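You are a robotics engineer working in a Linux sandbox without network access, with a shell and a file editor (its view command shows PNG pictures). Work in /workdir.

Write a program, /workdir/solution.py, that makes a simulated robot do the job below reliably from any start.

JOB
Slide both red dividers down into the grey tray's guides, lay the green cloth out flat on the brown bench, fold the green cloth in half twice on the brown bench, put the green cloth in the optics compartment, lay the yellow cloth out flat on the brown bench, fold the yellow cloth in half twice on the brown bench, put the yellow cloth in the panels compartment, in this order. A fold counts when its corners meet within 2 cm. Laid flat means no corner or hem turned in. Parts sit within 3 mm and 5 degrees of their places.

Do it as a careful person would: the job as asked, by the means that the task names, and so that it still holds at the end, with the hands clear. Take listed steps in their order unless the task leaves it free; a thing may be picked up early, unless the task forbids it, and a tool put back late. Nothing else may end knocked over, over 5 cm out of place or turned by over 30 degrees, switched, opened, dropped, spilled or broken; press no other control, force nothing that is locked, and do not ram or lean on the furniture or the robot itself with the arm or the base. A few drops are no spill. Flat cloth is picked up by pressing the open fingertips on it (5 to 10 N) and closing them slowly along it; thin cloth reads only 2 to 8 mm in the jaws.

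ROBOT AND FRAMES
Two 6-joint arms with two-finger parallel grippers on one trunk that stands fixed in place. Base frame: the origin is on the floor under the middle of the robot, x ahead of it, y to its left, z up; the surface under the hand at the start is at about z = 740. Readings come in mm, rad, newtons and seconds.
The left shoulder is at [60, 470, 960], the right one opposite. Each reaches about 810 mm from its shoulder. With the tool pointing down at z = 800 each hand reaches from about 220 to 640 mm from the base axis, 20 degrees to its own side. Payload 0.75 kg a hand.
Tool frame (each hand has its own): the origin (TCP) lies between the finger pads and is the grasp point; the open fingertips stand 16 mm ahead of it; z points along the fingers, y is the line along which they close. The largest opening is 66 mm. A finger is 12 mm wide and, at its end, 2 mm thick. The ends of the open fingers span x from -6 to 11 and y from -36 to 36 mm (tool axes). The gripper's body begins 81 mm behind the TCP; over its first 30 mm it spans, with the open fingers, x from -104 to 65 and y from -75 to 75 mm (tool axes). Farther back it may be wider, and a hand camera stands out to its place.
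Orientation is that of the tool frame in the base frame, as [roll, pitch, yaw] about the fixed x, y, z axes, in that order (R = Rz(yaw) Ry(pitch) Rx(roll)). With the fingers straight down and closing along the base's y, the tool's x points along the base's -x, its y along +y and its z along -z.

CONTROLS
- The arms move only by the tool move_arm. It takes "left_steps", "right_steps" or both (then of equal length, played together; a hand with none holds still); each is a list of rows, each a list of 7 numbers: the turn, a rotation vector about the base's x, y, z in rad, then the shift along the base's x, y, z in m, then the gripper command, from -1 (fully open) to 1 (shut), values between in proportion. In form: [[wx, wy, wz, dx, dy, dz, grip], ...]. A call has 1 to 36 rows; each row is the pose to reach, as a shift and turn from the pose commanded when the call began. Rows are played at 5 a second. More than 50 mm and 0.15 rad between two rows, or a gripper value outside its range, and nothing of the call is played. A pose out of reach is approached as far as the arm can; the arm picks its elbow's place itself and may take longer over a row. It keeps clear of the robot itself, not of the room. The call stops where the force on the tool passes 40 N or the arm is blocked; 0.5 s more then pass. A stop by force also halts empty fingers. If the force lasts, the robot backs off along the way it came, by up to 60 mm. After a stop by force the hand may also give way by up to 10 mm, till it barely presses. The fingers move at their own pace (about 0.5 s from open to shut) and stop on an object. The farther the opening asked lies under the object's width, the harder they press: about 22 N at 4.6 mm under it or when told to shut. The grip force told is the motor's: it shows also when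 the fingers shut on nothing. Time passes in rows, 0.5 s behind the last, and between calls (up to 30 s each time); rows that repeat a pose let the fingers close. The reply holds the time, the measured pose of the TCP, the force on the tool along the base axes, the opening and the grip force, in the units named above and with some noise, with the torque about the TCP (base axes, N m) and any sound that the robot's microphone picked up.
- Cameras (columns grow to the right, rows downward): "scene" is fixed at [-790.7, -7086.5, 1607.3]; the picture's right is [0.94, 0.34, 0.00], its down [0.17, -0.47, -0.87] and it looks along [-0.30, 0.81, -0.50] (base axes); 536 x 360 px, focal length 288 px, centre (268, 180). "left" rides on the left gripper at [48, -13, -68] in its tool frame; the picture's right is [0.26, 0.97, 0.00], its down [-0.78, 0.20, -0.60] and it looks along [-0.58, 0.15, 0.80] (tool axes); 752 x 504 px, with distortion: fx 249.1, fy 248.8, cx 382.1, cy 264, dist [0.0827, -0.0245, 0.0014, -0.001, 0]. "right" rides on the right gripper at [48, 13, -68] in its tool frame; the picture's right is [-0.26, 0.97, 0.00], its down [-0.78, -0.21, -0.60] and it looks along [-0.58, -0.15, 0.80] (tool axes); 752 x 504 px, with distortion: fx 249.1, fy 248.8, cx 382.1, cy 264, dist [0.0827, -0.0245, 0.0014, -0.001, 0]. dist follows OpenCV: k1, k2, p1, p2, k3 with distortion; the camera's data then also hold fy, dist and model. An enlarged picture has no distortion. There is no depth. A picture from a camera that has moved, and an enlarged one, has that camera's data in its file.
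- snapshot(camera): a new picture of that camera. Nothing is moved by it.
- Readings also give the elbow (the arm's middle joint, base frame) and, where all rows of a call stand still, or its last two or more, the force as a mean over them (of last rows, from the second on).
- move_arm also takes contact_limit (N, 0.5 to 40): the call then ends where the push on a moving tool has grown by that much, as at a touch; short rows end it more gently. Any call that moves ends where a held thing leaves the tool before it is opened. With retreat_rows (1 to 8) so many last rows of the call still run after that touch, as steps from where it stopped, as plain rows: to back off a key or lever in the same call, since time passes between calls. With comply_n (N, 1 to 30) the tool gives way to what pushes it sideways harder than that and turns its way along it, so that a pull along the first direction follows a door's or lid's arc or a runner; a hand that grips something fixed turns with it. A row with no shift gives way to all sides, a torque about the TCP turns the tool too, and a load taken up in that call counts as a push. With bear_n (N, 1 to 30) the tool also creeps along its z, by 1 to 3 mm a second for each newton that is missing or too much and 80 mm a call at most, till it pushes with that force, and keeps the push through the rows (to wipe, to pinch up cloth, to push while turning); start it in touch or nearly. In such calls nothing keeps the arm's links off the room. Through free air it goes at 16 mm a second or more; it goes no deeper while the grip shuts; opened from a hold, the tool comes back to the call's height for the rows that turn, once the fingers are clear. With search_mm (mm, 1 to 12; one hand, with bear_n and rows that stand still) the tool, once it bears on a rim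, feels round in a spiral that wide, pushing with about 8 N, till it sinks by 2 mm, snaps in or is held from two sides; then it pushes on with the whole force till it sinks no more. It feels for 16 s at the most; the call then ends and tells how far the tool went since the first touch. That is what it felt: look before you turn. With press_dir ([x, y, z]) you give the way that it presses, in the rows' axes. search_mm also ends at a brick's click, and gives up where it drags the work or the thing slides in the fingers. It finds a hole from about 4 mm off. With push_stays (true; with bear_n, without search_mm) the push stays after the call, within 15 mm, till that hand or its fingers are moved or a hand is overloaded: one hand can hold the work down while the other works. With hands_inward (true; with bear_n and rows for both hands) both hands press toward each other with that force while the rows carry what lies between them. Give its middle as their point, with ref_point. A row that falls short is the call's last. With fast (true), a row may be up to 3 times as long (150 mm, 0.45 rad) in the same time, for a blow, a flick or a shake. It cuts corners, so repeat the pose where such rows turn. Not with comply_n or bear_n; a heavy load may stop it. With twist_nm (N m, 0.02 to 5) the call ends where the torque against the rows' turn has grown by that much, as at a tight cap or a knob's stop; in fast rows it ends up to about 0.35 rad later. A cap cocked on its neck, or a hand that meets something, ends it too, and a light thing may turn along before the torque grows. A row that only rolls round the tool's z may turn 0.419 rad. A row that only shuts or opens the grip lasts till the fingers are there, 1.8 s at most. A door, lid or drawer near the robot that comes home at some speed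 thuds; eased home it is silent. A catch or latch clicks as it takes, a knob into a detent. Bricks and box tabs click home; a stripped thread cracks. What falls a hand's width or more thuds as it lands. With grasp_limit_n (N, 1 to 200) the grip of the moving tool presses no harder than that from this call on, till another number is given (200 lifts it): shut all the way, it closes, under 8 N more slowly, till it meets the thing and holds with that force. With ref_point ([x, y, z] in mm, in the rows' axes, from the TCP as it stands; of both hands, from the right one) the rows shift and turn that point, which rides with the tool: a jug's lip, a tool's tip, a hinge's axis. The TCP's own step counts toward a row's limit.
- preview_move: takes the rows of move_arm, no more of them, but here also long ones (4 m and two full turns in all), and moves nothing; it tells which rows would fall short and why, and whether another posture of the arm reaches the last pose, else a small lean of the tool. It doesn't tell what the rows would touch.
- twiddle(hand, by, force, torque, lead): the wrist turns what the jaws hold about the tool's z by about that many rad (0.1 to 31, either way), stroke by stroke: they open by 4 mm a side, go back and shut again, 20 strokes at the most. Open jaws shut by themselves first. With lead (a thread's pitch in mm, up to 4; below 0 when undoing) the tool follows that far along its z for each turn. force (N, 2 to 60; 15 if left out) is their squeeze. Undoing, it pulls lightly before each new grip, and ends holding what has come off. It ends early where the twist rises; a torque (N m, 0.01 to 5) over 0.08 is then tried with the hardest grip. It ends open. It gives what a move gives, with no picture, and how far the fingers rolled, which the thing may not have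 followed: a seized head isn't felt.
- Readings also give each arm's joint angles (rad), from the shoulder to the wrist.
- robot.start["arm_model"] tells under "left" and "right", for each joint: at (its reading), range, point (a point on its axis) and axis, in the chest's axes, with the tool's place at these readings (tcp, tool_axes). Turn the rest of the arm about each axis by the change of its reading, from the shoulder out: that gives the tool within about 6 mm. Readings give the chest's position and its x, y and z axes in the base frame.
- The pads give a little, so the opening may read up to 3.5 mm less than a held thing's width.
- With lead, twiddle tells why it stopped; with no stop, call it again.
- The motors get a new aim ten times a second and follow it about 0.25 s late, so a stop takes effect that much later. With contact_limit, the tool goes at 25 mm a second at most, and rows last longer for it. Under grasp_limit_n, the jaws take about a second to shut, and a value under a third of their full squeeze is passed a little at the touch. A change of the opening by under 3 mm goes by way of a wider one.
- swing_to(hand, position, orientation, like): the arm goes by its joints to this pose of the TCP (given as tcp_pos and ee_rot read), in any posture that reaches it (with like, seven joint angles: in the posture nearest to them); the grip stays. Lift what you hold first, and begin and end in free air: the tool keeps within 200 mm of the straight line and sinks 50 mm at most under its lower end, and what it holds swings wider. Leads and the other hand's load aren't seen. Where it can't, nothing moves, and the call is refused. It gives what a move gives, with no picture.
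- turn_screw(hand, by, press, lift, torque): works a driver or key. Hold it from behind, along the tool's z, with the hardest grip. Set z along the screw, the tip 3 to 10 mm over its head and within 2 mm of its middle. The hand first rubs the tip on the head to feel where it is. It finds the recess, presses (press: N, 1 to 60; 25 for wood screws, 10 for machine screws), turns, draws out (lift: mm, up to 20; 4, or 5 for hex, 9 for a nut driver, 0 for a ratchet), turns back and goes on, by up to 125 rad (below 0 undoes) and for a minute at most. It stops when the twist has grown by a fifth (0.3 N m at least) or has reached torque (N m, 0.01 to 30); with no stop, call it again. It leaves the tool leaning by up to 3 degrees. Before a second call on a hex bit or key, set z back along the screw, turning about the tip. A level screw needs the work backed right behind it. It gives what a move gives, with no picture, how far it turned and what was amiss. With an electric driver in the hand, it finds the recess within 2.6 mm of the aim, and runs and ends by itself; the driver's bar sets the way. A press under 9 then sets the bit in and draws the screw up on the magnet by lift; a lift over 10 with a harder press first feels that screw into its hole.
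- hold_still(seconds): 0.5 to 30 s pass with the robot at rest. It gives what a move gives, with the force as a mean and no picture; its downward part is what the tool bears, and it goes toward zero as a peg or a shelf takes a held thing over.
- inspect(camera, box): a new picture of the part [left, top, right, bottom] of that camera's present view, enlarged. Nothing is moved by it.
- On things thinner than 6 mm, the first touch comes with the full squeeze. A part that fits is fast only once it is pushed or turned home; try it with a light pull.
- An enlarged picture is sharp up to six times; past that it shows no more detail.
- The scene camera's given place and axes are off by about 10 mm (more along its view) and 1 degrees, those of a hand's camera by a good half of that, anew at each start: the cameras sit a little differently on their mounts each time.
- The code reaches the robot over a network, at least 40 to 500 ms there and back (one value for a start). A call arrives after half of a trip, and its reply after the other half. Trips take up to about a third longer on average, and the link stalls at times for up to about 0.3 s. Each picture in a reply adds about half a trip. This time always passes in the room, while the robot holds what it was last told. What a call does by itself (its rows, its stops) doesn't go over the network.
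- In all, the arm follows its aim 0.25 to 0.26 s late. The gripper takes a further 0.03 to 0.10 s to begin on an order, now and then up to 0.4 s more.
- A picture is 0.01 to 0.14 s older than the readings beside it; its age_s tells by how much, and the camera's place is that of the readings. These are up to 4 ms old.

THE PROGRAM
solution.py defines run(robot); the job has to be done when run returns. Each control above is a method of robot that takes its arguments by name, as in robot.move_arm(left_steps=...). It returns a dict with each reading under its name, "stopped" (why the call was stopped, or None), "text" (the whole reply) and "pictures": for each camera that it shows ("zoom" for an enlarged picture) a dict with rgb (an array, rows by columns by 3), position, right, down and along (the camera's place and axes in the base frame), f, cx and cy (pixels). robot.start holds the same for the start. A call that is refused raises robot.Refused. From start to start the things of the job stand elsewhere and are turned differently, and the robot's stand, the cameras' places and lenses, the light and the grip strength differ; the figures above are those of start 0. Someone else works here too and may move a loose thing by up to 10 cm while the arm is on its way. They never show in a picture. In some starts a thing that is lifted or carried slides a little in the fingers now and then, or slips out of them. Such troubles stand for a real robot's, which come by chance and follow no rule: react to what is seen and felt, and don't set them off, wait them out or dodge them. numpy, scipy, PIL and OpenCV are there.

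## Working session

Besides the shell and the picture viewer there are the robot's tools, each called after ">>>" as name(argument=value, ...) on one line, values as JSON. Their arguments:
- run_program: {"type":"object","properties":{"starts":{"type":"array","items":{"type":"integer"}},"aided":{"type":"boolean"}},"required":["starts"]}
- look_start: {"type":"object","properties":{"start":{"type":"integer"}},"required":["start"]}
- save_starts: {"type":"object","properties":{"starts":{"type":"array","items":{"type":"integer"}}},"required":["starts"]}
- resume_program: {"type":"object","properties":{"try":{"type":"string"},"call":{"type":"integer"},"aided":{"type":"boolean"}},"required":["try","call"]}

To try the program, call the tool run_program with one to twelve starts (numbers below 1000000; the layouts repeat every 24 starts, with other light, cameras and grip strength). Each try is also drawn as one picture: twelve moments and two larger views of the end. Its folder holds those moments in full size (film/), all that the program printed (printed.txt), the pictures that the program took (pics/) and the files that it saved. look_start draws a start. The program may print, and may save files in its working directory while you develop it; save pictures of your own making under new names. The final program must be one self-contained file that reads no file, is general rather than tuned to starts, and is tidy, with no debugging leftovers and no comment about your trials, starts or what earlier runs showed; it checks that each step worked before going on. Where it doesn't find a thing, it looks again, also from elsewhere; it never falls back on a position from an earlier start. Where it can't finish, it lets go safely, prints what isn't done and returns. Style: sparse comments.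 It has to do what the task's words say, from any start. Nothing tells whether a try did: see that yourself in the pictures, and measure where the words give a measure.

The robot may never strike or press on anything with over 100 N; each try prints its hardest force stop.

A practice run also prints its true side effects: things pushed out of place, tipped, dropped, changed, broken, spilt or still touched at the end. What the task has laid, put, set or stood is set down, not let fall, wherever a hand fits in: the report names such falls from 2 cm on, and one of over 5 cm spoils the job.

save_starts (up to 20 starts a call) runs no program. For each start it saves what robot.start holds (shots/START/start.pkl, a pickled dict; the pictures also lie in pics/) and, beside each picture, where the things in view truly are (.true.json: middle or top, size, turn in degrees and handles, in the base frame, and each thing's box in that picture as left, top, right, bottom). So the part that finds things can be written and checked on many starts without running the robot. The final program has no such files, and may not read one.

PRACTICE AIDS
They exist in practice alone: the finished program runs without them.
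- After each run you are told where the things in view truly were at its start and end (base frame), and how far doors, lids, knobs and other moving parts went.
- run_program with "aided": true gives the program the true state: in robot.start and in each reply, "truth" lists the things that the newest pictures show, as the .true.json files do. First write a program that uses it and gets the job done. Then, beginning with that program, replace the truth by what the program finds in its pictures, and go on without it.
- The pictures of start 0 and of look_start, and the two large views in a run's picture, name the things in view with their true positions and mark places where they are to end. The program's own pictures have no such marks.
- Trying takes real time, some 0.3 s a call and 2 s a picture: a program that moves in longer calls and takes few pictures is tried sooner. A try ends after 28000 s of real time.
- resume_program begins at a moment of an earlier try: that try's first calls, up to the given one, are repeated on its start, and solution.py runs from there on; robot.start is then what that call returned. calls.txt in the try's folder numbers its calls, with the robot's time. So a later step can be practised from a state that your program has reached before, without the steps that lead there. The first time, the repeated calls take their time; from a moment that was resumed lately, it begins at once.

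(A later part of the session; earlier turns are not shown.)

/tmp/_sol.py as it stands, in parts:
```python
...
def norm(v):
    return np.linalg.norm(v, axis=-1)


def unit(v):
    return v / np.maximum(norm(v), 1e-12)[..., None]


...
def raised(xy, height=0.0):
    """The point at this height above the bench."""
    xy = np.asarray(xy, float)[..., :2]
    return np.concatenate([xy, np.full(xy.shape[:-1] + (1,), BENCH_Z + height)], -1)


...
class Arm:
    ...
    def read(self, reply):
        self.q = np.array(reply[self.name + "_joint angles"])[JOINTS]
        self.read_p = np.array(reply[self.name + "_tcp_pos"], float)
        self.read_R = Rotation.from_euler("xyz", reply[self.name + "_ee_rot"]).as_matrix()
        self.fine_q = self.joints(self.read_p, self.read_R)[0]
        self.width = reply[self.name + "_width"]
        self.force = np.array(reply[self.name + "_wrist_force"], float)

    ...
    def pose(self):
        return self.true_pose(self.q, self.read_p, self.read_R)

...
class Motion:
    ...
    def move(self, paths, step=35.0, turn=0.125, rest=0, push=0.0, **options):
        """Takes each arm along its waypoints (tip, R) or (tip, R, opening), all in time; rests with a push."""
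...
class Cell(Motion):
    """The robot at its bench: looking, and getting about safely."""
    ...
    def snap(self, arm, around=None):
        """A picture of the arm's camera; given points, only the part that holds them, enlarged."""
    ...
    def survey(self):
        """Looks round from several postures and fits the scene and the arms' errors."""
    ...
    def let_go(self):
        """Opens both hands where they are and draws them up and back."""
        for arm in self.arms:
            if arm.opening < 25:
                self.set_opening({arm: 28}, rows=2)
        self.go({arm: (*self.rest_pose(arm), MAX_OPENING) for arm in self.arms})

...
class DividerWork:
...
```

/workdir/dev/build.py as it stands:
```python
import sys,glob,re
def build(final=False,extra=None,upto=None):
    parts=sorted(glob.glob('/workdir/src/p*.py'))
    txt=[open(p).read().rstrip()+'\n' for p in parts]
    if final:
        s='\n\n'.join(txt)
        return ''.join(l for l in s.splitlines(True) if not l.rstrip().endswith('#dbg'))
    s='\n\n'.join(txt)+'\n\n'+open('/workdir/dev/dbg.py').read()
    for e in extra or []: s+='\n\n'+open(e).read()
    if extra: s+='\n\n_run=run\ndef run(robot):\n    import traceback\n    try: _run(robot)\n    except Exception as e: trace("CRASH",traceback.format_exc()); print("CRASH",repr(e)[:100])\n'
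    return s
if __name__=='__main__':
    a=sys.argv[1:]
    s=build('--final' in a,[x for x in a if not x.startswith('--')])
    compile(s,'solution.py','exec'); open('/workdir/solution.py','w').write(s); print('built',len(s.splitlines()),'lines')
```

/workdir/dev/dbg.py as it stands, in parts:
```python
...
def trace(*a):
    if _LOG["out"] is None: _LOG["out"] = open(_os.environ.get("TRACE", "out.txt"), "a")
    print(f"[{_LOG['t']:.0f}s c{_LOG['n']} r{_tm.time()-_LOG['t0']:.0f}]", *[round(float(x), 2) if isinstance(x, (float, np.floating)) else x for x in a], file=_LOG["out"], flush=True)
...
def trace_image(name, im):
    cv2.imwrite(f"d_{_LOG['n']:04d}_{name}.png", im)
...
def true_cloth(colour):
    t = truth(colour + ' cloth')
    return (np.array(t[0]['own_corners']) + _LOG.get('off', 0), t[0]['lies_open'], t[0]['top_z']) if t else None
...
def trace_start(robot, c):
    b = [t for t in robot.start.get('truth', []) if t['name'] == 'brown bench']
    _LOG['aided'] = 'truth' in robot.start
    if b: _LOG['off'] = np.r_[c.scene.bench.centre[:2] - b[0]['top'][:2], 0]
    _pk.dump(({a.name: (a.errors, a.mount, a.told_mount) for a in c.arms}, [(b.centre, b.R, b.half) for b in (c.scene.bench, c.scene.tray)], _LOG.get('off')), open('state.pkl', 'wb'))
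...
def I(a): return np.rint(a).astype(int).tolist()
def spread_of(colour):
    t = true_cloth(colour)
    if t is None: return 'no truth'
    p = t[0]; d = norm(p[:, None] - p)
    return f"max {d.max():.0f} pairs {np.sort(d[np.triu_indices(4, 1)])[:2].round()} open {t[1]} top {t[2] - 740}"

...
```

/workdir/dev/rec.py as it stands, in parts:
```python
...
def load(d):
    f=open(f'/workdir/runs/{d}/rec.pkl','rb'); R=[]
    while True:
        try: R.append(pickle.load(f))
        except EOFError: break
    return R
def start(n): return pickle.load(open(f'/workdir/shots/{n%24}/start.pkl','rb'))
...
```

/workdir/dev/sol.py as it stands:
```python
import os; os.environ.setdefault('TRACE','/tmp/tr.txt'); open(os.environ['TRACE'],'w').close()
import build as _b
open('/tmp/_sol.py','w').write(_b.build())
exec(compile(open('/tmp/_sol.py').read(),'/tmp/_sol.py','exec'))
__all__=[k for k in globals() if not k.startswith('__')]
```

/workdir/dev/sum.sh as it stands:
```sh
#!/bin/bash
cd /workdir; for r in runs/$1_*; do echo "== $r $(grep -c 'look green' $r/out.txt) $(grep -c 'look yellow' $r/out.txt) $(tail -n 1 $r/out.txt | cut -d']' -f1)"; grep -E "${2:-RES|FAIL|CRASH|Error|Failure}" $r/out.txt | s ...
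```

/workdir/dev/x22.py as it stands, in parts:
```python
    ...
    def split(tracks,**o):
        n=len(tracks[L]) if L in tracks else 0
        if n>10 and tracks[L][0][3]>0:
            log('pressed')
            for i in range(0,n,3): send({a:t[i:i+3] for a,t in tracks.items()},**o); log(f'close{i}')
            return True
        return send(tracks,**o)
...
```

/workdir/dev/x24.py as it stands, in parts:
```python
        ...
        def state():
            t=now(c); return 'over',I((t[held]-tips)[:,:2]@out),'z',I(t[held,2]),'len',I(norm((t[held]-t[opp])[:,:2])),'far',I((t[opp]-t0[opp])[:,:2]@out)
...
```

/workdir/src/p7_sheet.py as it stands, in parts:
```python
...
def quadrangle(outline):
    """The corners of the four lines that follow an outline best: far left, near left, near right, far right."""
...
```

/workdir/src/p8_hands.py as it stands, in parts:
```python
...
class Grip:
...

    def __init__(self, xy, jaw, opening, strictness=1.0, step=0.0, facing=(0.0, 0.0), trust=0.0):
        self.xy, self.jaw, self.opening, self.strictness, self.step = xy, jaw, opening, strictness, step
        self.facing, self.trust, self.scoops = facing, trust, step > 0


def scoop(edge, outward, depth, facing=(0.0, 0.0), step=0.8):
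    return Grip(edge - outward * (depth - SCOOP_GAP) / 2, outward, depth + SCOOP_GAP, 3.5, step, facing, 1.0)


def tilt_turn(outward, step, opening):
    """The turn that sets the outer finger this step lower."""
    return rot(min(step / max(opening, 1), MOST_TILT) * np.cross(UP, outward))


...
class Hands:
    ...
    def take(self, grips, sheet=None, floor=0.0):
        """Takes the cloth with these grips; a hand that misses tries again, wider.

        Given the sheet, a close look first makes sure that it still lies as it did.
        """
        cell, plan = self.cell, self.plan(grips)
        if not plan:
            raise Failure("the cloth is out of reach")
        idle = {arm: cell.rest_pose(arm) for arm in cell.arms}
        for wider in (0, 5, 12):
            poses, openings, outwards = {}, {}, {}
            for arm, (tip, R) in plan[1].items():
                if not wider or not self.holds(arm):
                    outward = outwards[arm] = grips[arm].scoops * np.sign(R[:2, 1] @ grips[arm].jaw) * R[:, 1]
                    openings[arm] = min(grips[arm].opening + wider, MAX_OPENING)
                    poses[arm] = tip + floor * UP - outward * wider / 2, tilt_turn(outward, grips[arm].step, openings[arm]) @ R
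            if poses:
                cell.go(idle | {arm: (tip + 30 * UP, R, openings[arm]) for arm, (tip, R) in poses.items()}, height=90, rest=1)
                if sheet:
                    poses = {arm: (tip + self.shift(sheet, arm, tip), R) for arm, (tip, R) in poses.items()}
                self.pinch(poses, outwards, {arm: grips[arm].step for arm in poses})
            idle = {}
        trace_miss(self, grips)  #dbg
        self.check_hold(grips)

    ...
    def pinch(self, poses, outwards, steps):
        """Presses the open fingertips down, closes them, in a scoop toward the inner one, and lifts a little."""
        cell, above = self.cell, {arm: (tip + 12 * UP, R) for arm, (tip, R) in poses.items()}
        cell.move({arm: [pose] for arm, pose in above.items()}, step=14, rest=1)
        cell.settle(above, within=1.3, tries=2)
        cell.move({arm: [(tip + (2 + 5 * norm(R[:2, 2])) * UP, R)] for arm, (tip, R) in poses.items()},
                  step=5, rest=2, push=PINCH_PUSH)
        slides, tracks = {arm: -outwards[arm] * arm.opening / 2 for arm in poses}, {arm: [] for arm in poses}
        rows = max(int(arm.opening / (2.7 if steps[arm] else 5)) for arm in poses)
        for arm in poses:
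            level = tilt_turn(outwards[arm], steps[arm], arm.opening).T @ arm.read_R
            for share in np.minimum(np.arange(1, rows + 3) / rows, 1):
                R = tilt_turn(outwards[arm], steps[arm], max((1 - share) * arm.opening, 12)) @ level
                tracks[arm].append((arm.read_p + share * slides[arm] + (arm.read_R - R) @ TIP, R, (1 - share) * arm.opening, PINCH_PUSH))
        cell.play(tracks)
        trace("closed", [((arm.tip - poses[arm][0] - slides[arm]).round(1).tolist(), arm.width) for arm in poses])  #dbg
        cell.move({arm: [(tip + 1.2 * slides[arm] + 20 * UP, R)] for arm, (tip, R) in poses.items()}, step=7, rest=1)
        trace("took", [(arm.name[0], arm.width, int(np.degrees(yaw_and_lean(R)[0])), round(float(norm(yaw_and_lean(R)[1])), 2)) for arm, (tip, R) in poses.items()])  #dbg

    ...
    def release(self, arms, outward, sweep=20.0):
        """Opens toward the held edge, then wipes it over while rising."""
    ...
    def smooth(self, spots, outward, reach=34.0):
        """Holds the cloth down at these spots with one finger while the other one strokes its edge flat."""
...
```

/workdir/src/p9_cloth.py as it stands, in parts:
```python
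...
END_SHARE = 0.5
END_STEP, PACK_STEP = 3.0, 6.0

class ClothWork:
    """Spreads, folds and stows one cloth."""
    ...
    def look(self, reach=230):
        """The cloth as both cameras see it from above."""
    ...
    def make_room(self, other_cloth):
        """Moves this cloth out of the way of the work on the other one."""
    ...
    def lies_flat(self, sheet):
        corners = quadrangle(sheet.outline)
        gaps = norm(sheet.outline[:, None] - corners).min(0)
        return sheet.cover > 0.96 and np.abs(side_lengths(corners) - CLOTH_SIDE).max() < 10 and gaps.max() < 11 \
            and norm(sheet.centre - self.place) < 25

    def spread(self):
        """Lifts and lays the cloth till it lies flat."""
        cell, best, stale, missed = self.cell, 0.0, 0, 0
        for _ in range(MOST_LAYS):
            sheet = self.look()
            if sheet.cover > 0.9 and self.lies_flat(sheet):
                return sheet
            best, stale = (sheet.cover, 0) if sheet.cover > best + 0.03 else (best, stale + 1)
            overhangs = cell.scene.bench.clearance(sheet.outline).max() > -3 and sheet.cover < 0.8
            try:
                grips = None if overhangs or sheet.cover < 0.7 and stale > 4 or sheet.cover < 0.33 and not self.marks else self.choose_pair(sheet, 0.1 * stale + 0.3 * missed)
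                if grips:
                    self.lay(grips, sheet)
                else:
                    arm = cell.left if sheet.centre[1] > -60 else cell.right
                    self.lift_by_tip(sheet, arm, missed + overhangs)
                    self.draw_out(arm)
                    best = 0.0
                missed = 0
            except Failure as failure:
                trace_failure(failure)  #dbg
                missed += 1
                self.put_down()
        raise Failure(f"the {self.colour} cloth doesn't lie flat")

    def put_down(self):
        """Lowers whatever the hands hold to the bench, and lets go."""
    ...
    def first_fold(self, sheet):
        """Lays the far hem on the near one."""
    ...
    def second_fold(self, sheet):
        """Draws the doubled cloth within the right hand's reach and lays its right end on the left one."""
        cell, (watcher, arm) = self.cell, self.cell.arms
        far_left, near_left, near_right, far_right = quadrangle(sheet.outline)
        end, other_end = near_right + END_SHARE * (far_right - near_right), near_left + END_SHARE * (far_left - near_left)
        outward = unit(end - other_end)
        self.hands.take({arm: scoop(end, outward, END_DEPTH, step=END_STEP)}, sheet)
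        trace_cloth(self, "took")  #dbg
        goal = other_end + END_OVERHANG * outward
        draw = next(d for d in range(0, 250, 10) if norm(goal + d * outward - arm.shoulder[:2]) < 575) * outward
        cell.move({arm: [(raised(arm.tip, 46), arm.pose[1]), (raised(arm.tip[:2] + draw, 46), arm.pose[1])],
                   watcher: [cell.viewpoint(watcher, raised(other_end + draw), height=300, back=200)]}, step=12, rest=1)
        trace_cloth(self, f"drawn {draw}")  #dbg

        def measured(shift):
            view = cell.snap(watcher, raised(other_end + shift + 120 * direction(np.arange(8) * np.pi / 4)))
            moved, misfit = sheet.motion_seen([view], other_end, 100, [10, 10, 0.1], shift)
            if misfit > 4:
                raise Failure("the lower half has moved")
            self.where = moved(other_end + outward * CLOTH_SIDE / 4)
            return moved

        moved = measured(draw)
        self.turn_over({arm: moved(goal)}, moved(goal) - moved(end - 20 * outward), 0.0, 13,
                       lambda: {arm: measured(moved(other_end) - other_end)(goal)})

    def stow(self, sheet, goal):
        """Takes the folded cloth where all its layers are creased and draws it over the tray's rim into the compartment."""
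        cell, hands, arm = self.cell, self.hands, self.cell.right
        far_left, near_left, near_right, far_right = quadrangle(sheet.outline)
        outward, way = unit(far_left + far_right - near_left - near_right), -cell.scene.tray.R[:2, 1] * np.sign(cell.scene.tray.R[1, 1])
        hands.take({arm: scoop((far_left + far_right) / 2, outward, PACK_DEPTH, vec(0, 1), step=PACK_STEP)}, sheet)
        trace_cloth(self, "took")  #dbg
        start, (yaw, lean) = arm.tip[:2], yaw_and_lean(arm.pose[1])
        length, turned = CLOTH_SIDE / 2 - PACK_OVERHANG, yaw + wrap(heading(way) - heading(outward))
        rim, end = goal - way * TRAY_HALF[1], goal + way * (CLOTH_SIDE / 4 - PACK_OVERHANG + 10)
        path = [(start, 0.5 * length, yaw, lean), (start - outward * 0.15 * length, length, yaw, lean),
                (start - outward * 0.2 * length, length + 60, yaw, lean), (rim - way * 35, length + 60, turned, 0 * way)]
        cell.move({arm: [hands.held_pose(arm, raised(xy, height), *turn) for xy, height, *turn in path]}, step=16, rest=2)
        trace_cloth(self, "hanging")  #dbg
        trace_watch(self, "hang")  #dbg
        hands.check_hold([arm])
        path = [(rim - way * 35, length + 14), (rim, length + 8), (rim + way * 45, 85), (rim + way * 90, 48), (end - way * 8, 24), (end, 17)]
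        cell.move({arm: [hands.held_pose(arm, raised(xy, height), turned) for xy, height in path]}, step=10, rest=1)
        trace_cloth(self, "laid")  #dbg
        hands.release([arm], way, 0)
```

```bash
cd /workdir; dev/sum.sh 055 "RES|CRASH|Error|Fail" 330 | head -30
```

```text
== runs/055_start4 0 0 [660s c101 r153
[534s c16] RES left (480,100) -1.6 level at -0.0 rms 0.11 [[0.075,4.7],[0.049,3.7],[0.022,2.9],[-0.004,2.5],[-0.033,3.3],[-0.054,3.9],[-0.077,4.5],[-0.062,4.0],[-0.028,3.2],[-0.009,2.6],[0.024,3.1],[0.041,3.5],[0.07,4.7]] [12,8,6,7,8,8,6,9,7,8,8,8,7]
[558s c33] RES right (480,-100) 1.6 level at -0.0 rms 0.11 [[0.088,5.9],[0.06,5.3],[0.033,4.3],[0.006,3.5],[-0.014,3.4],[-0.041,4.3],[-0.073,5.5],[-0.041,4.4],[-0.015,3.6],[0.003,3.4],[0.021,4.1],[0.057,5.1],[0.086,6.2]] [11,8,8,8,8,9,9,6,5,6,7,8,8]
[583s c50] RES right (345,-70) 0.0 level at -0.0 rms 0.12 [[0.078,4.0],[0.048,3.5],[0.023,2.5],[-0.007,2.0],[-0.023,2.5],[-0.058,3.6],[-0.084,4.5],[-0.052,3.3],[-0.026,2.4],[-0.005,1.9],[0.011,2.1],[0.049,3.4],[0.065,3.9]] [10,6,7,8,8,6,8,12,12,13,10,10,11]
[609s c67] RES left (345,70) 0.0 level at -0.0 rms 0.14 [[0.084,4.2],[0.059,3.4],[0.022,2.2],[0.004,1.3],[-0.018,1.8],[-0.05,2.9],[-0.071,3.4],[-0.054,2.8],[-0.023,2.0],[0.003,1.5],[0.026,2.2],[0.053,2.8],[0.084,4.1]] [10,8,10,11,11,10,9,5,5,6,5,3,3]
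[635s c84] RES right (400,-10) 1.6 level at -0.0 rms 0.08 [[0.079,4.8],[0.047,4.1],[0.026,3.3],[-0.002,2.4],[-0.016,2.7],[-0.048,3.6],[-0.078,4.7],[-0.053,3.8],[-0.028,3.2],[-0.004,2.4],[0.014,2.9],[0.051,4.0],[0.079,4.9]] [15,13,13,14,13,12,12,9,9,11,11,13,12]
[660s c101] RES right (345,-70) 3.1 level at -0.0 rms 0.18 [[0.074,4.1],[0.042,2.9],[0.025,2.4],[-0.005,1.7],[-0.029,2.4],[-0.052,3.3],[-0.085,4.2],[-0.054,3.6],[-0.031,2.7],[-0.007,2.0],[0.013,2.4],[0.042,3.5],[0.081,4.4]] [14,13,12,13,12,10,11,6,5,6,7,6,8]
```

```bash
cd /workdir/dev; cat rec.py; cat > t16.py <<'E'
from sol import *
import pickle,sys
run=sys.argv[1]; lo,hi=float(sys.argv[2]),float(sys.argv[3])
class Rb: pass
r=Rb(); r.start=pickle.load(open(f"/workdir/shots/{run.split('start')[1]}/start.pkl",'rb'))
c=Cell(r); arms=pickle.load(open(f'/workdir/runs/{run}/state.pkl','rb'))[0]
for a in c.arms: a.errors,a.mount,a.told_mount=arms[a.name]
f=open(f'/workdir/runs/{run}/rec.pkl','rb')
while True:
    try: x=pickle.load(f)
    except EOFError: break
    if x[0]=='reply' and lo<=x[1]['time_s']<=hi:
        o=[]
        for a in c.arms:
            a.read(x[1]); p,R=a.pose
            if p[2]<765: o+=[a.name[0],(p-[0,0,740]).round(1).tolist(),'tilt',round(R[2,1],3),'w',a.width,'step',round(R[2,1]*a.width,2),a.force.round().astype(int).tolist()]
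        if o: print(round(x[1]['time_s']),*o)
E
python t16.py 049_start4 518 552; echo; python t16.py 054_start4 518 575
```

```text
import pickle, glob, os, numpy as np, cv2
def load(d):
    f=open(f'/workdir/runs/{d}/rec.pkl','rb'); R=[]
    while True:
        try: R.append(pickle.load(f))
        except EOFError: break
    return R
def start(n): return pickle.load(open(f'/workdir/shots/{n%24}/start.pkl','rb'))
def views(d,G):
    """recorded views as View objects; G = globals of sol"""
    st=int(d.split('start')[1]); S=start(st)
    V=[r for r in load(d) if r[0]=='view']
    P=[p for p in sorted(glob.glob(f'/workdir/runs/{d}/pics/*.png'),key=lambda p:int(os.path.basename(p).split('_')[0])) if int(os.path.basename(p).split('_')[0])>0 and 'scene' not in os.path.basename(p)]
    if len(P)!=len(V): print('pics',len(P),'views',len(V))
    out=[]
    for r,p in zip(V,P[-len(V):] if len(P)>len(V) else P):
        v=G['View'].__new__(G['View']); a=G['Arm'](r[3],S); a.mount=r[4]['mount']; a.q=r[4]['q']
        v.known_masks=None; v.arm=a; v.file=p; v.id=r[1]; v.tag=r[2]; v.truth=r[5]
        for k,x in r[4].items(): setattr(v,k,x)
        v.rgb=cv2.imread(p)[...,::-1].copy(); out.append(v)
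    return out
def tile(ims,cols,w=None,out='/tmp/a.png'):
    if w: ims=[cv2.resize(i,(w,int(w*i.shape[0]/i.shape[1])),interpolation=cv2.INTER_AREA) for i in ims]
    H=max(i.shape[0] for i in ims); W=max(i.shape[1] for i in ims)
    ims=[np.pad(i,((0,H-i.shape[0]),(0,W-i.shape[1]),(0,0))) for i in ims]
    while len(ims)%cols: ims.append(np.zeros_like(ims[0]))
    cv2.imwrite(out,np.vstack([np.hstack(ims[i:i+cols]) for i in range(0,len(ims),cols)]))
518 l [508.5, 128.1, 8.9] tilt -0.065 w 31.9 step -2.08 [-1, 1, 1] r [526.9, -110.7, 11.6] tilt 0.059 w 31.9 step 1.87 [1, 0, 1]
520 l [512.0, 125.2, 11.1] tilt -0.057 w 31.9 step -1.81 [-1, 1, -1] r [526.2, -111.2, 10.2] tilt 0.061 w 31.9 step 1.93 [0, 1, 2]
521 l [510.4, 127.2, 12.7] tilt -0.069 w 31.9 step -2.19 [0, -1, -1] r [524.9, -111.5, 10.4] tilt 0.067 w 31.9 step 2.15 [-1, -1, -1]
522 l [512.0, 127.4, 2.2] tilt -0.054 w 31.6 step -1.71 [-1, 2, 11] r [527.2, -111.2, 2.9] tilt 0.058 w 31.3 step 1.82 [0, 0, 11]
524 l [512.4, 127.4, 2.4] tilt -0.06 w 23.2 step -1.39 [2, 0, 4] r [525.4, -112.6, 2.9] tilt 0.07 w 23.6 step 1.64 [1, 1, 5]
526 l [506.8, 129.0, 2.5] tilt -0.124 w 13.0 step -1.61 [2, -1, 11] r [519.5, -115.0, 3.8] tilt 0.138 w 17.2 step 2.37 [-3, -4, 9]
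529 l [496.8, 129.9, 2.0] tilt -0.156 w 5.2 step -0.81 [4, 0, 8] r [517.2, -114.9, 2.8] tilt 0.15 w 6.3 step 0.94 [6, 2, 6]
531 l [496.8, 129.4, 2.0] tilt -0.149 w 0.0 step -0.0 [4, 0, 8] r [512.9, -114.0, 2.9] tilt 0.161 w 0.0 step 0.0 [5, 1, 6]
532 l [496.3, 128.8, 1.9] tilt -0.155 w 0.0 step -0.0 [-2, 4, 10] r [511.0, -113.3, 3.0] tilt 0.157 w 0.0 step 0.0 [4, 1, 8]
534 l [483.2, 119.8, 12.1] tilt -0.081 w 0.0 step -0.0 [3, -2, -2] r [499.8, -108.5, 14.3] tilt 0.075 w 0.0 step 0.0 [4, 3, -2]
537 l [505.5, 123.8, 16.2] tilt -0.045 w 37.0 step -1.65 [1, -1, 1] r [518.5, -104.9, 10.6] tilt 0.048 w 37.0 step 1.79 [-2, -2, 1]
538 l [501.7, 125.7, 10.5] tilt -0.055 w 37.0 step -2.05 [-1, 0, 1] r [520.3, -110.4, 10.5] tilt 0.059 w 37.0 step 2.18 [0, 0, 0]
539 l [504.8, 123.6, 13.0] tilt -0.048 w 37.0 step -1.77 [-1, 1, 0] r [521.3, -107.5, 10.9] tilt 0.05 w 37.0 step 1.84 [1, 1, -1]
541 l [503.3, 125.7, 2.0] tilt -0.05 w 37.0 step -1.87 [-2, 1, 10] r [520.5, -106.8, 2.8] tilt 0.049 w 36.4 step 1.79 [-1, -1, 12]
543 l [503.4, 126.4, 2.0] tilt -0.05 w 28.6 step -1.43 [6, -2, 5] r [517.7, -107.9, 3.1] tilt 0.063 w 27.1 step 1.7 [5, 3, 4]
545 l [494.7, 128.0, 2.3] tilt -0.097 w 19.8 step -1.92 [2, 0, 8] r [514.7, -108.7, 3.1] tilt 0.089 w 19.3 step 1.72 [1, 0, 5]
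547 l [491.9, 127.9, 2.8] tilt -0.16 w 14.2 step -2.27 [2, 0, 7] r [510.5, -109.7, 3.3] tilt 0.157 w 12.8 step 2.01 [-6, -4, 15]
549 l [485.4, 126.8, 2.6] tilt -0.162 w 2.1 step -0.34 [6, -1, 7] r [504.0, -109.9, 2.9] tilt 0.158 w 2.5 step 0.39 [5, 2, 7]
551 l [484.6, 126.3, 2.3] tilt -0.16 w 0.0 step -0.0 [2, 1, 8] r [502.1, -109.7, 3.1] tilt 0.156 w 1.9 step 0.3 [3, 0, 8]

518 l [510.1, 127.2, 10.0] tilt -0.025 w 31.9 step -0.78 [0, 0, 1] r [528.8, -109.6, 13.8] tilt 0.02 w 31.9 step 0.64 [0, 0, 1]
519 l [510.0, 127.3, 9.7] tilt -0.025 w 31.9 step -0.79 [1, 0, 1] r [526.7, -111.6, 9.2] tilt 0.023 w 31.9 step 0.74 [2, 1, 0]
520 l [509.8, 127.4, 9.5] tilt -0.026 w 31.9 step -0.82 [1, 1, 2] r [526.4, -112.0, 12.1] tilt 0.028 w 31.9 step 0.91 [0, -2, -1]
522 l [510.2, 126.5, 1.8] tilt -0.034 w 32.2 step -1.08 [-4, 2, 11] r [526.6, -111.6, 2.9] tilt 0.027 w 31.8 step 0.85 [-1, 1, 10]
525 l [499.2, 126.1, 2.5] tilt -0.06 w 1.9 step -0.11 [4, -3, 6] r [510.8, -112.7, 3.6] tilt 0.069 w 0.0 step 0.0 [4, 2, 7]
527 l [488.1, 125.5, 14.5] tilt -0.035 w 0.0 step -0.0 [4, -3, -1] r [504.6, -115.1, 13.2] tilt 0.034 w 0.0 step 0.0 [4, 2, -2]
530 l [507.9, 120.9, 14.3] tilt -0.022 w 37.0 step -0.81 [-4, 3, 1] r [516.0, -114.5, 10.8] tilt 0.016 w 37.0 step 0.58 [1, 0, 1]
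531 l [508.7, 120.9, 12.1] tilt -0.016 w 37.0 step -0.61 [0, 0, 1] r [516.9, -112.4, 13.5] tilt 0.025 w 37.0 step 0.92 [-4, -2, 1]
532 l [506.7, 122.2, 10.4] tilt -0.024 w 37.0 step -0.9 [4, -2, 0] r [516.4, -113.5, 10.4] tilt 0.028 w 37.0 step 1.04 [-2, 0, 0]
534 l [506.6, 122.2, 1.8] tilt -0.024 w 37.0 step -0.9 [0, -1, 8] r [517.3, -114.5, 2.5] tilt 0.026 w 37.2 step 0.95 [-3, -2, 12]
537 l [489.9, 121.2, 2.3] tilt -0.067 w 1.6 step -0.11 [5, -3, 5] r [500.2, -111.0, 3.2] tilt 0.062 w 1.6 step 0.1 [3, 4, 7]
539 l [481.3, 118.7, 15.8] tilt -0.029 w 1.5 step -0.04 [3, -4, -2] r [491.7, -117.6, 13.3] tilt 0.03 w 1.5 step 0.04 [3, 3, -2]
546 l [267.8, 110.4, 10.3] tilt 0.069 w 1.3 step 0.09 [-1, 1, 1] r [299.8, -119.7, 11.0] tilt -0.288 w 1.6 step -0.46 [0, 1, 1]
548 l [259.5, 109.5, 12.5] tilt -0.031 w 19.6 step -0.61 [-2, 2, 0] r [291.9, -121.8, 13.1] tilt -0.288 w 20.1 step -5.79 [1, 1, -2]
552 l [275.4, 110.5, 14.2] tilt -0.073 w 0.0 step -0.0 [0, 1, 1] r [304.0, -123.1, 11.1] tilt 0.084 w 0.0 step 0.0 [0, -2, 0]
554 l [278.6, 111.5, 3.7] tilt -0.071 w 0.0 step -0.0 [-3, 10, 8] r [308.9, -123.1, 2.7] tilt 0.077 w 0.0 step 0.0 [-1, -8, 5]
556 l [265.8, 110.3, 4.0] tilt -0.072 w 34.0 step -2.44 [1, 2, 3] r [297.8, -124.0, 3.8] tilt 0.066 w 34.0 step 2.24 [4, -2, 2]
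567 r [352.1, -118.1, 11.5] tilt 0.088 w 33.9 step 2.97 [-2, -1, 1]
569 r [351.7, -118.4, 2.5] tilt 0.088 w 33.8 step 2.97 [1, 0, 10]
572 r [351.8, -103.7, 3.1] tilt 0.249 w 4.0 step 1.0 [-1, -4, 11]
574 r [344.2, -95.4, 19.4] tilt 0.09 w 1.1 step 0.1 [-2, -2, 0]
```

```bash
cd /workdir; grep RES runs/050_start4/out.txt | cut -d']' -f2- | sed -e 's/, /,/g' | sort | cut -c1-150; python dev/t16.py 2>/dev/null; cd dev; python t16.py 045_start4 556 566;  python t16.py 046_start4 596 631 | tail -n 12; python t16.py 051_start4 556 565; python t16.py 048_start4 546 553
```

```text
 RES {'d': 24,'step': 0.6} far ['rl'] [1.6,1.9] in jaws [24,43] over [14,20] z [6,2] len [251,240]
 RES {'d': 24,'step': 0.6} near ['lr'] [1.6,1.8] in jaws [15,33] over [17,17] z [4,15] len [262,249]
 RES {'d': 24,'step': 0.6} near ['lr'] [1.6,1.9] in jaws [41,35] over [29,17] z [1,15] len [251,246]
 RES {'d': 24,'step': 0.6} near ['lr'] [1.8,1.6] in jaws [14,19] over [16,9] z [1,10] len [264,253]
 RES {'d': 24,'tilt': 0.06} near ['lr'] [1.5,1.8] in jaws [27,38] over [18,19] z [1,16] len [253,246]
 RES {'d': 24,'tilt': 0.06} near ['lr'] [1.6,1.6] in jaws [17,35] over [16,20] z [16,16] len [262,248]
 RES {'d': 24,'tilt': 0.06} near ['lr'] [1.8,1.6] in jaws [13,13] over [21,16] z [1,6] len [265,263]
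 RES {'d': 24,'tilt': 0.06} near ['lr'] [1.8,1.9] in jaws [28,39] over [17,18] z [1,16] len [252,243]
 RES {'d': 30,'step': 1.0} near ['lr'] [1.3,1.9] in jaws [16,47] over [17,30] z [2,15] len [263,249]
 RES {'d': 30,'step': 1.0} near ['lr'] [1.6,1.6] in jaws [41,36] over [22,21] z [11,16] len [244,248]
 RES {'d': 30,'step': 1.0} near ['lr'] [1.6,1.8] in jaws [27,46] over [25,24] z [1,15] len [260,243]
 RES {'d': 30,'step': 1.0} near ['lr'] [1.6,1.9] in jaws [42,30] over [30,20] z [13,17] len [251,252]
 RES {'d': 36,'step': 1.0} far ['rl'] [1.8,1.9] in jaws [31,40] over [22,19] z [1,3] len [254,241]
 RES {'d': 36,'step': 1.0} far ['rl'] [1.9,1.8] in jaws [28,32] over [26,21] z [1,6] len [260,251]
 RES {'d': 36,'step': 1.0} far ['rl'] [6.0,1.9] in jaws [37,39] over [19,14] z [2,1] len [244,238]
 RES {'d': 36,'step': 1.0} near ['lr'] [2.1,1.8] in jaws [36,55] over [27,36] z [7,12] len [254,244]
 RES {'d': 44,'step': 1.2} far ['rl'] [1.6,1.9] in jaws [44,40] over [30,17] z [5,3] len [248,240]
 RES {'d': 44,'step': 1.2} far ['rl'] [1.8,1.9] in jaws [32,42] over [23,18] z [1,4] len [253,238]
 RES {'d': 44,'step': 1.2} far ['rl'] [1.8,2.2] in jaws [52,58] over [21,26] z [1,5] len [231,231]
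 RES {'d': 44,'step': 1.2} far ['rl'] [1.9,1.8] in jaws [49,40] over [29,23] z [1,3] len [246,245]
558 l [310.1, 122.3, 11.0] tilt -0.059 w 30.8 step -1.83 [-2, 2, 1]
560 l [310.8, 123.6, 1.3] tilt -0.059 w 30.9 step -1.81 [1, -1, 10]
563 l [317.0, 111.4, 3.1] tilt -0.059 w 6.8 step -0.4 [-1, 6, 12]
564 l [310.1, 102.1, 16.2] tilt -0.057 w 1.6 step -0.09 [0, 0, -1]
597 l [310.8, 122.3, 11.7] tilt -0.115 w 33.4 step -3.84 [0, -1, 0]
598 l [310.7, 122.2, 2.3] tilt -0.118 w 33.4 step -3.95 [-1, 0, 13]
602 l [314.2, 108.9, 2.2] tilt -0.3 w 5.5 step -1.65 [-1, 5, 12]
603 l [309.8, 100.4, 17.5] tilt -0.108 w 1.9 step -0.21 [-1, 2, 0]
608 l [311.4, 114.0, 13.3] tilt -0.106 w 1.9 step -0.2 [1, 0, 0]
610 l [311.6, 123.8, 13.0] tilt -0.108 w 19.9 step -2.14 [1, -2, -2]
621 r [339.3, -120.2, 10.1] tilt 0.092 w 41.9 step 3.86 [0, 0, 1]
622 r [341.0, -120.3, 10.2] tilt 0.094 w 41.9 step 3.92 [3, 2, -2]
623 r [340.6, -119.3, 12.0] tilt 0.096 w 41.9 step 4.01 [1, 0, -1]
624 r [341.9, -117.7, 3.1] tilt 0.102 w 41.9 step 4.29 [2, -1, 7]
628 r [341.1, -101.3, 3.8] tilt 0.295 w 4.6 step 1.36 [-1, -3, 8]
630 r [334.4, -91.6, 20.2] tilt 0.103 w 2.2 step 0.23 [0, -1, 1]
557 l [306.0, 118.5, 11.9] tilt -0.087 w 33.8 step -2.94 [0, -1, 0]
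558 l [305.0, 119.0, 1.8] tilt -0.086 w 34.0 step -2.93 [-3, 4, 13]
562 l [309.0, 103.7, 1.8] tilt -0.251 w 6.6 step -1.65 [-1, 5, 12]
564 l [306.4, 96.0, 18.7] tilt -0.084 w 1.9 step -0.16 [-1, 2, 1]
546 l [328.0, 117.3, 11.5] tilt -0.112 w 33.4 step -3.73 [0, 1, 1]
548 l [327.0, 117.4, 2.4] tilt -0.119 w 33.3 step -3.98 [-1, 1, 13]
551 l [330.5, 103.9, 1.7] tilt -0.297 w 5.2 step -1.55 [-2, 5, 13]
553 l [325.4, 94.7, 18.4] tilt -0.11 w 1.6 step -0.18 [-1, 2, 0]
```

```bash
cd /workdir; python - <<'E'
p='src/p8_hands.py'; s=open(p).read()
s=s.replace("strictness=1.0, step=0.0, facing=(0.0, 0.0), trust=0.0):","strictness=1.0, steps=(0.0, 0.0), facing=(0.0, 0.0), trust=0.0):")
s=s.replace("self.strictness, self.step = xy, jaw, opening, strictness, step\n","self.strictness, self.steps = xy, jaw, opening, strictness, steps\n")
s=s.replace("facing, trust, step > 0","facing, trust, any(steps)")
s=s.replace("facing=(0.0, 0.0), step=0.8):","facing=(0.0, 0.0), steps=(1.0, 0.0)):").replace("3.5, step, facing, 1.0)","3.5, steps, facing, 1.0)")
s=s.replace("tilt_turn(outward, grips[arm].step, openings[arm])","tilt_turn(outward, grips[arm].steps[0], openings[arm])")
s=s.replace("{arm: grips[arm].step for arm in poses})","{arm: grips[arm].steps for arm in poses})")
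s=s.replace("(2.7 if steps[arm] else 5)","(2.7 if any(steps[arm]) else 5)")
s=s.replace("level = tilt_turn(outwards[arm], steps[arm], arm.opening).T @ arm.read_R","level = tilt_turn(outwards[arm], outwards[arm] @ arm.pose[1][:, 1] * -arm.pose[1][2, 1], 1).T @ arm.read_R")
s=s.replace("R = tilt_turn(outwards[arm], steps[arm], max((1 - share) * arm.opening, 12)) @ level","R = tilt_turn(outwards[arm], np.interp(share, [0, 1], steps[arm]), max((1 - share) * arm.opening, 12)) @ level")
open(p,'w').write(s)
p='src/p9_cloth.py'; s=open(p).read()
s=s.replace("step=END_STEP","steps=END_STEPS").replace("step=PACK_STEP","steps=PACK_STEPS").replace("END_STEP, PACK_STEP = 3.0, 6.0","END_STEPS, PACK_STEPS = (4.0, 4.0), (3.0, 2.0)")
s=s.replace("gaps.max() < 11","gaps.max() < 9")
s=s.replace('''        for _ in range(MOST_LAYS):
            sheet = self.look()
''','''        for _ in range(MOST_LAYS):
            sheet = self.look()
''')
open(p,'w').write(s)
E
cat > dev/x27.py <<'E'
MOST_LAYS=12
def now(c,colour):
    c.snap(c.left); t=true_cloth(colour); return t[0]-[0,0,740]
def scoop_trials(c,w,k0,n):
    h=w.hands; V=[(30,(1.7,.6)),(30,(2.5,1.)),(36,(4,4)),(30,(1.,2.5)),(26,(4,4))]
    for k in range(n):
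        d,st=V[(k0+k)%5]; arm=c.arms[k%2]; sheet=w.look(190); fl,nl,nr,fr=quadrangle(sheet.outline)
        n_,f_=(nl,fl) if arm is c.left else (nr,fr); out=unit(nl+fl-nr-fr)*arm.side; share=(.5,.38,.62)[k//2%3]
        edge,_=sheet.edge(norm(sheet.outline-(n_+share*(f_-n_))).argmin())
        t0=true_cloth(w.colour)[0]-[0,0,740]; two=np.argsort(norm(t0[:,:2]-n_))[:2]
        if norm(t0[two[0]]-t0[two[1]])>45: trace('RES strip spoiled'); return
        tries=[]; pinch=h.pinch; h.pinch=lambda *a:(tries.append(1),pinch(*a))
        try: h.take({arm:scoop(edge,out,d,steps=st)},sheet)
        except Failure as f: trace('RES scoop',d,st,'failed',f); w.put_down(); continue
        finally: h.pinch=pinch
        p0,R=arm.pose
        c.move({arm:[(raised(p0[:2]-12*out,45),R),(raised(p0[:2]-40*out,75),R)]},step=14,rest=1)
        trace_image(f'up{k}',c.snap(arm).rgb[...,::-1]); t=true_cloth(w.colour)[0]-[0,0,740]
        trace('RES scoop',k,arm.name[0],d,st,len(tries),'z',I(t[two,2]),'dist',I(norm(t[two]-(arm.tip-[0,0,740]))-norm(t0[two,:2]-edge)),'apart',I(norm(t0[two[0]]-t0[two[1]])),I(norm(t[two[0]]-t[two[1]])))
        c.move({arm:[(raised(p0[:2]-5*out,45),R),(raised(edge-12*out,11),R)]},step=12,rest=1)
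        h.release([arm],out); h.smooth({arm:edge-24*out},out)
def run(robot):
    c=Cell(robot); views=c.survey(); trace_start(robot,c)
    views=[views[i] for i in (0,1,8,9,14,15,16,17)]
    DividerWork(c,views).run()
    c.let_go()
    g,y=ClothWork(c,'green',views),ClothWork(c,'yellow',views)
    y.make_room(g.where)
    w=g
    sheet=w.spread(); trace('RES flat',spread_of(w.colour))
    w.first_fold(sheet); sheet=w.look(190); trace('RES F1',spread_of(w.colour))
    scoop_trials(c,w,int(_os.getcwd().split('start')[-1]),10)
E
python dev/build.py dev/x27.py
```

```text
built 2197 lines
```

>>> run_program(starts=[0,1,2,3,9,12], aided=true)

```text
start 0: the program ran to its end; ended at 541 s after 282 calls; force stops 0; side effects: none; picture: runs/056_start0/film.png
truly, at the start (base frame, mm): divider middle [439.0, 32.0, 762.0], turned -54.0 degrees; divider middle [332.0, -16.0, 762.0], turned 86.0 degrees; green cloth middle [424.0, 390.0, 760.0], its own corners [[414.0, 370.0, 741.0], [377.0, 331.0, 744.0], [416.0, 279.0, 756.0], [491.0, 452.0, 741.0]], 30% lying open; brown bench top [635.0, 50.0, 740.0], turned -90.0 degrees; yellow cloth middle [626.0, 289.0, 758.0], its own corners [[574.0, 374.0, 743.0], [599.0, 297.0, 741.0], [616.0, 204.0, 741.0], [611.0, 346.0, 760.0]], 22% lying open; panels compartment top [639.0, -260.0, 744.0], turned -90.0 degrees; cloth tray middle [527.0, -260.0, 757.0], turned -90.0 degrees
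truly, at the end (base frame, mm): divider middle [508.0, -259.0, 766.0], turned -90.0 degrees; divider middle [550.0, -259.0, 766.0], turned 90.0 degrees; green cloth middle [384.0, 117.0, 749.0], its own corners [[351.0, -2.0, 741.0], [433.0, 47.0, 741.0], [443.0, 212.0, 755.0], [459.0, 70.0, 741.0]], 42% lying open; brown bench top [635.0, 50.0, 740.0], turned -90.0 degrees; optics compartment top [417.0, -260.0, 744.0], turned -90.0 degrees; yellow cloth middle [626.0, 289.0, 758.0], its own corners [[574.0, 374.0, 743.0], [599.0, 297.0, 741.0], [616.0, 204.0, 741.0], [611.0, 346.0, 760.0]], 22% lying open; panels compartment top [641.0, -259.0, 744.0], turned -90.0 degrees; cloth tray middle [529.0, -259.0, 757.0], turned -90.0 degrees
CRASH Failure("the green cloth doesn't lie flat")

start 1: the program ran to its end; ended at 598 s after 342 calls; force stops 0; side effects: none; picture: runs/056_start1/film.png
truly, at the start (base frame, mm): divider middle [394.0, -157.0, 762.0], turned 166.0 degrees; divider middle [550.0, -75.0, 762.0], turned -170.0 degrees; green cloth middle [341.0, 162.0, 758.0], its own corners [[331.0, 151.0, 740.0], [301.0, 97.0, 749.0], [329.0, 117.0, 776.0], [384.0, 235.0, 741.0]], 27% lying open; brown bench top [585.0, -100.0, 740.0], turned -90.0 degrees; optics compartment top [365.0, -410.0, 744.0], turned -90.0 degrees; yellow cloth middle [532.0, 215.0, 762.0], its own corners [[502.0, 321.0, 741.0], [490.0, 219.0, 741.0], [473.0, 172.0, 741.0], [595.0, 140.0, 743.0]], 23% lying open; panels compartment top [589.0, -410.0, 744.0], turned -90.0 degrees
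truly, at the end (base frame, mm): green cloth middle [389.0, 16.0, 742.0], its own corners [[281.0, -127.0, 743.0], [249.0, 120.0, 746.0], [507.0, 164.0, 741.0], [523.0, -87.0, 741.0]], 96% lying open; brown bench top [585.0, -100.0, 740.0], turned -90.0 degrees; yellow cloth middle [672.0, 337.0, 759.0], its own corners [[596.0, 314.0, 741.0], [660.0, 257.0, 746.0], [671.0, 336.0, 741.0], [685.0, 375.0, 741.0]], 17% lying open; cloth tray middle [476.0, -410.0, 757.0], turned -90.0 degrees
CRASH Failure("the green cloth doesn't lie flat")

start 2: the program ran to its end; ended at 310 s after 163 calls; force stops 0; side effects: none; picture: runs/056_start2/film.png
truly, at the start (base frame, mm): divider middle [332.0, 27.0, 762.0], turned -128.0 degrees; divider middle [565.0, 40.0, 762.0], turned 172.0 degrees; green cloth middle [329.0, 439.0, 757.0], its own corners [[324.0, 431.0, 740.0], [302.0, 369.0, 769.0], [338.0, 326.0, 742.0], [394.0, 522.0, 742.0]], 29% lying open; brown bench top [585.0, 100.0, 740.0], turned -90.0 degrees; optics compartment top [365.0, -210.0, 744.0], turned -90.0 degrees; yellow cloth middle [524.0, 314.0, 759.0], its own corners [[449.0, 371.0, 745.0], [516.0, 328.0, 740.0], [550.0, 214.0, 741.0], [478.0, 325.0, 759.0]], 24% lying open; panels compartment top [589.0, -210.0, 744.0], turned -90.0 degrees
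truly, at the end (base frame, mm): divider middle [498.0, -209.0, 766.0], turned -90.0 degrees; divider middle [455.0, -210.0, 766.0], turned 90.0 degrees; green cloth middle [385.0, 28.0, 741.0], its own corners [[508.0, -110.0, 741.0], [254.0, -89.0, 750.0], [269.0, 163.0, 741.0], [517.0, 155.0, 741.0]], 97% lying open; brown bench top [585.0, 100.0, 740.0], turned -90.0 degrees; optics compartment top [365.0, -210.0, 744.0], turned -90.0 degrees; yellow cloth middle [659.0, 361.0, 754.0], its own corners [[601.0, 394.0, 748.0], [652.0, 438.0, 745.0], [614.0, 302.0, 741.0], [661.0, 419.0, 740.0]], 21% lying open; panels compartment top [589.0, -210.0, 744.0], turned -90.0 degrees; cloth tray middle [477.0, -210.0, 757.0], turned -90.0 degrees
CRASH Failure('the cloth is out of reach')

start 3: the program ran to its end; ended at 584 s after 312 calls; force stops 0; side effects: none; picture: runs/056_start3/film.png
truly, at the start (base frame, mm): divider middle [328.0, -45.0, 762.0], turned 97.0 degrees; divider middle [509.0, -60.0, 762.0], turned -122.0 degrees; green cloth middle [331.0, 352.0, 758.0], its own corners [[328.0, 333.0, 740.0], [302.0, 270.0, 762.0], [346.0, 247.0, 746.0], [390.0, 421.0, 741.0]], 29% lying open; brown bench top [585.0, 0.0, 740.0], turned -90.0 degrees; optics compartment top [365.0, -310.0, 744.0], turned -90.0 degrees; yellow cloth middle [601.0, 262.0, 758.0], its own corners [[512.0, 333.0, 741.0], [565.0, 268.0, 741.0], [595.0, 176.0, 741.0], [687.0, 203.0, 745.0]], 23% lying open; panels compartment top [589.0, -310.0, 744.0], turned -90.0 degrees; cloth tray middle [477.0, -310.0, 757.0], turned -90.0 degrees
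truly, at the end (base frame, mm): divider middle [497.0, -310.0, 766.0], turned 90.0 degrees; divider middle [454.0, -310.0, 766.0], turned -90.0 degrees; green cloth middle [409.0, 17.0, 742.0], its own corners [[291.0, -122.0, 745.0], [553.0, -103.0, 741.0], [526.0, 158.0, 747.0], [299.0, 125.0, 756.0]], 96% lying open; brown bench top [585.0, 0.0, 740.0], turned -90.0 degrees; yellow cloth middle [667.0, 357.0, 757.0], its own corners [[626.0, 329.0, 770.0], [672.0, 386.0, 747.0], [632.0, 321.0, 741.0], [716.0, 300.0, 753.0]], 24% lying open; cloth tray middle [475.0, -310.0, 757.0], turned -90.0 degrees
CRASH Failure("the green cloth doesn't lie flat")

start 9: the program ran to its end; ended at 738 s after 318 calls; force stops 0; side effects: none; picture: runs/056_start9/film.png
truly, at the start (base frame, mm): divider middle [384.0, -64.0, 762.0], turned 53.0 degrees; divider middle [601.0, -64.0, 762.0], turned 173.0 degrees; green cloth middle [398.0, 294.0, 758.0], its own corners [[382.0, 288.0, 740.0], [333.0, 218.0, 749.0], [372.0, 262.0, 766.0], [457.0, 340.0, 741.0]], 29% lying open; brown bench top [635.0, -50.0, 740.0], turned -90.0 degrees; optics compartment top [415.0, -360.0, 744.0], turned -90.0 degrees; yellow cloth middle [590.0, 246.0, 762.0], its own corners [[560.0, 348.0, 741.0], [558.0, 278.0, 741.0], [522.0, 173.0, 741.0], [632.0, 224.0, 775.0]], 21% lying open; panels compartment top [639.0, -360.0, 744.0], turned -90.0 degrees
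truly, at the end (base frame, mm): divider middle [549.0, -360.0, 766.0], turned 90.0 degrees; divider middle [506.0, -359.0, 766.0], turned 90.0 degrees; green cloth middle [414.0, 17.0, 742.0], its own corners [[347.0, -121.0, 752.0], [546.0, -106.0, 746.0], [527.0, 154.0, 741.0], [327.0, 119.0, 745.0]], 86% lying open; brown bench top [635.0, -50.0, 740.0], turned -90.0 degrees; optics compartment top [415.0, -360.0, 744.0], turned -90.0 degrees; yellow cloth middle [598.0, 320.0, 757.0], its own corners [[680.0, 348.0, 741.0], [591.0, 360.0, 744.0], [614.0, 293.0, 746.0], [600.0, 376.0, 748.0]], 23% lying open; panels compartment top [639.0, -360.0, 744.0], turned -90.0 degrees; cloth tray middle [527.0, -360.0, 757.0], turned -90.0 degrees
CRASH Failure("the green cloth doesn't lie flat")

start 12: the program ran to its end; ended at 623 s after 372 calls; force stops 0; side effects: none; picture: runs/056_start12/film.png
truly, at the start (base frame, mm): divider middle [387.0, 73.0, 762.0], turned -81.0 degrees; divider middle [535.0, -1.0, 762.0], turned -42.0 degrees; green cloth middle [315.0, 253.0, 753.0], its own corners [[338.0, 246.0, 741.0], [279.0, 180.0, 754.0], [306.0, 153.0, 745.0], [390.0, 354.0, 743.0]], 33% lying open; optics compartment top [365.0, -310.0, 744.0], turned -90.0 degrees; yellow cloth middle [563.0, 255.0, 760.0], its own corners [[509.0, 357.0, 741.0], [535.0, 262.0, 740.0], [546.0, 169.0, 741.0], [670.0, 231.0, 742.0]], 26% lying open; panels compartment top [589.0, -310.0, 744.0], turned -90.0 degrees; cloth tray middle [477.0, -310.0, 757.0], turned -90.0 degrees
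truly, at the end (base frame, mm): divider middle [499.0, -309.0, 766.0], turned -90.0 degrees; divider middle [456.0, -310.0, 766.0], turned -90.0 degrees; green cloth middle [404.0, -12.0, 741.0], its own corners [[522.0, -151.0, 741.0], [527.0, 95.0, 741.0], [279.0, 126.0, 744.0], [276.0, -117.0, 756.0]], 100% lying open; brown bench top [585.0, 0.0, 740.0], turned -90.0 degrees; yellow cloth middle [668.0, 358.0, 757.0], its own corners [[614.0, 324.0, 754.0], [642.0, 386.0, 740.0], [620.0, 311.0, 741.0], [735.0, 307.0, 741.0]], 21% lying open; cloth tray middle [477.0, -310.0, 757.0], turned -90.0 degrees
CRASH Failure("the green cloth doesn't lie flat")
```

```bash
cd /workdir; dev/sum.sh 056 "RES|CRASH|Failure:|Error|FAIL" 130 | head -120
```

```text
== runs/056_start0 12 1 
[540s c282] CRASH Traceback (most recent call last):
    sheet=w.spread(); trace('RES flat',spread_of(w.colour))
<run_path>.Failure: the green cloth doesn't lie flat
== runs/056_start1 12 2 
[272s c142] FAIL the left hand doesn't hold the cloth < lay take check_hold
[598s c342] CRASH Traceback (most recent call last):
    sheet=w.spread(); trace('RES flat',spread_of(w.colour))
<run_path>.Failure: the green cloth doesn't lie flat
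== runs/056_start12 12 2 
[623s c372] CRASH Traceback (most recent call last):
    sheet=w.spread(); trace('RES flat',spread_of(w.colour))
<run_path>.Failure: the green cloth doesn't lie flat
== runs/056_start2 5 2 
[310s c163] RES flat max 363 pairs [248. 253.] open 0.97 top 15.0
[310s c163] CRASH Traceback (most recent call last):
    w.first_fold(sheet); sheet=w.look(190); trace('RES F1',spread_of(w.colour))
<run_path>.Failure: the cloth is out of reach
== runs/056_start3 12 2 
[229s c129] FAIL the hands can't swing the cloth < lay fling
[264s c146] FAIL the hands can't swing the cloth < lay fling
[391s c212] FAIL the right hand doesn't hold the cloth < lay check_hold
[544s c289] FAIL an arm is blocked on its way < lay take go
[584s c312] CRASH Traceback (most recent call last):
    sheet=w.spread(); trace('RES flat',spread_of(w.colour))
<run_path>.Failure: the green cloth doesn't lie flat
== runs/056_start9 12 2 
[200s c88] FAIL the left hand doesn't hold the cloth < lift_by_tip check_hold
[309s c131] FAIL the right hand doesn't hold the cloth < lay take check_hold
[738s c318] CRASH Traceback (most recent call last):
    sheet=w.spread(); trace('RES flat',spread_of(w.colour))
<run_path>.Failure: the green cloth doesn't lie flat
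```

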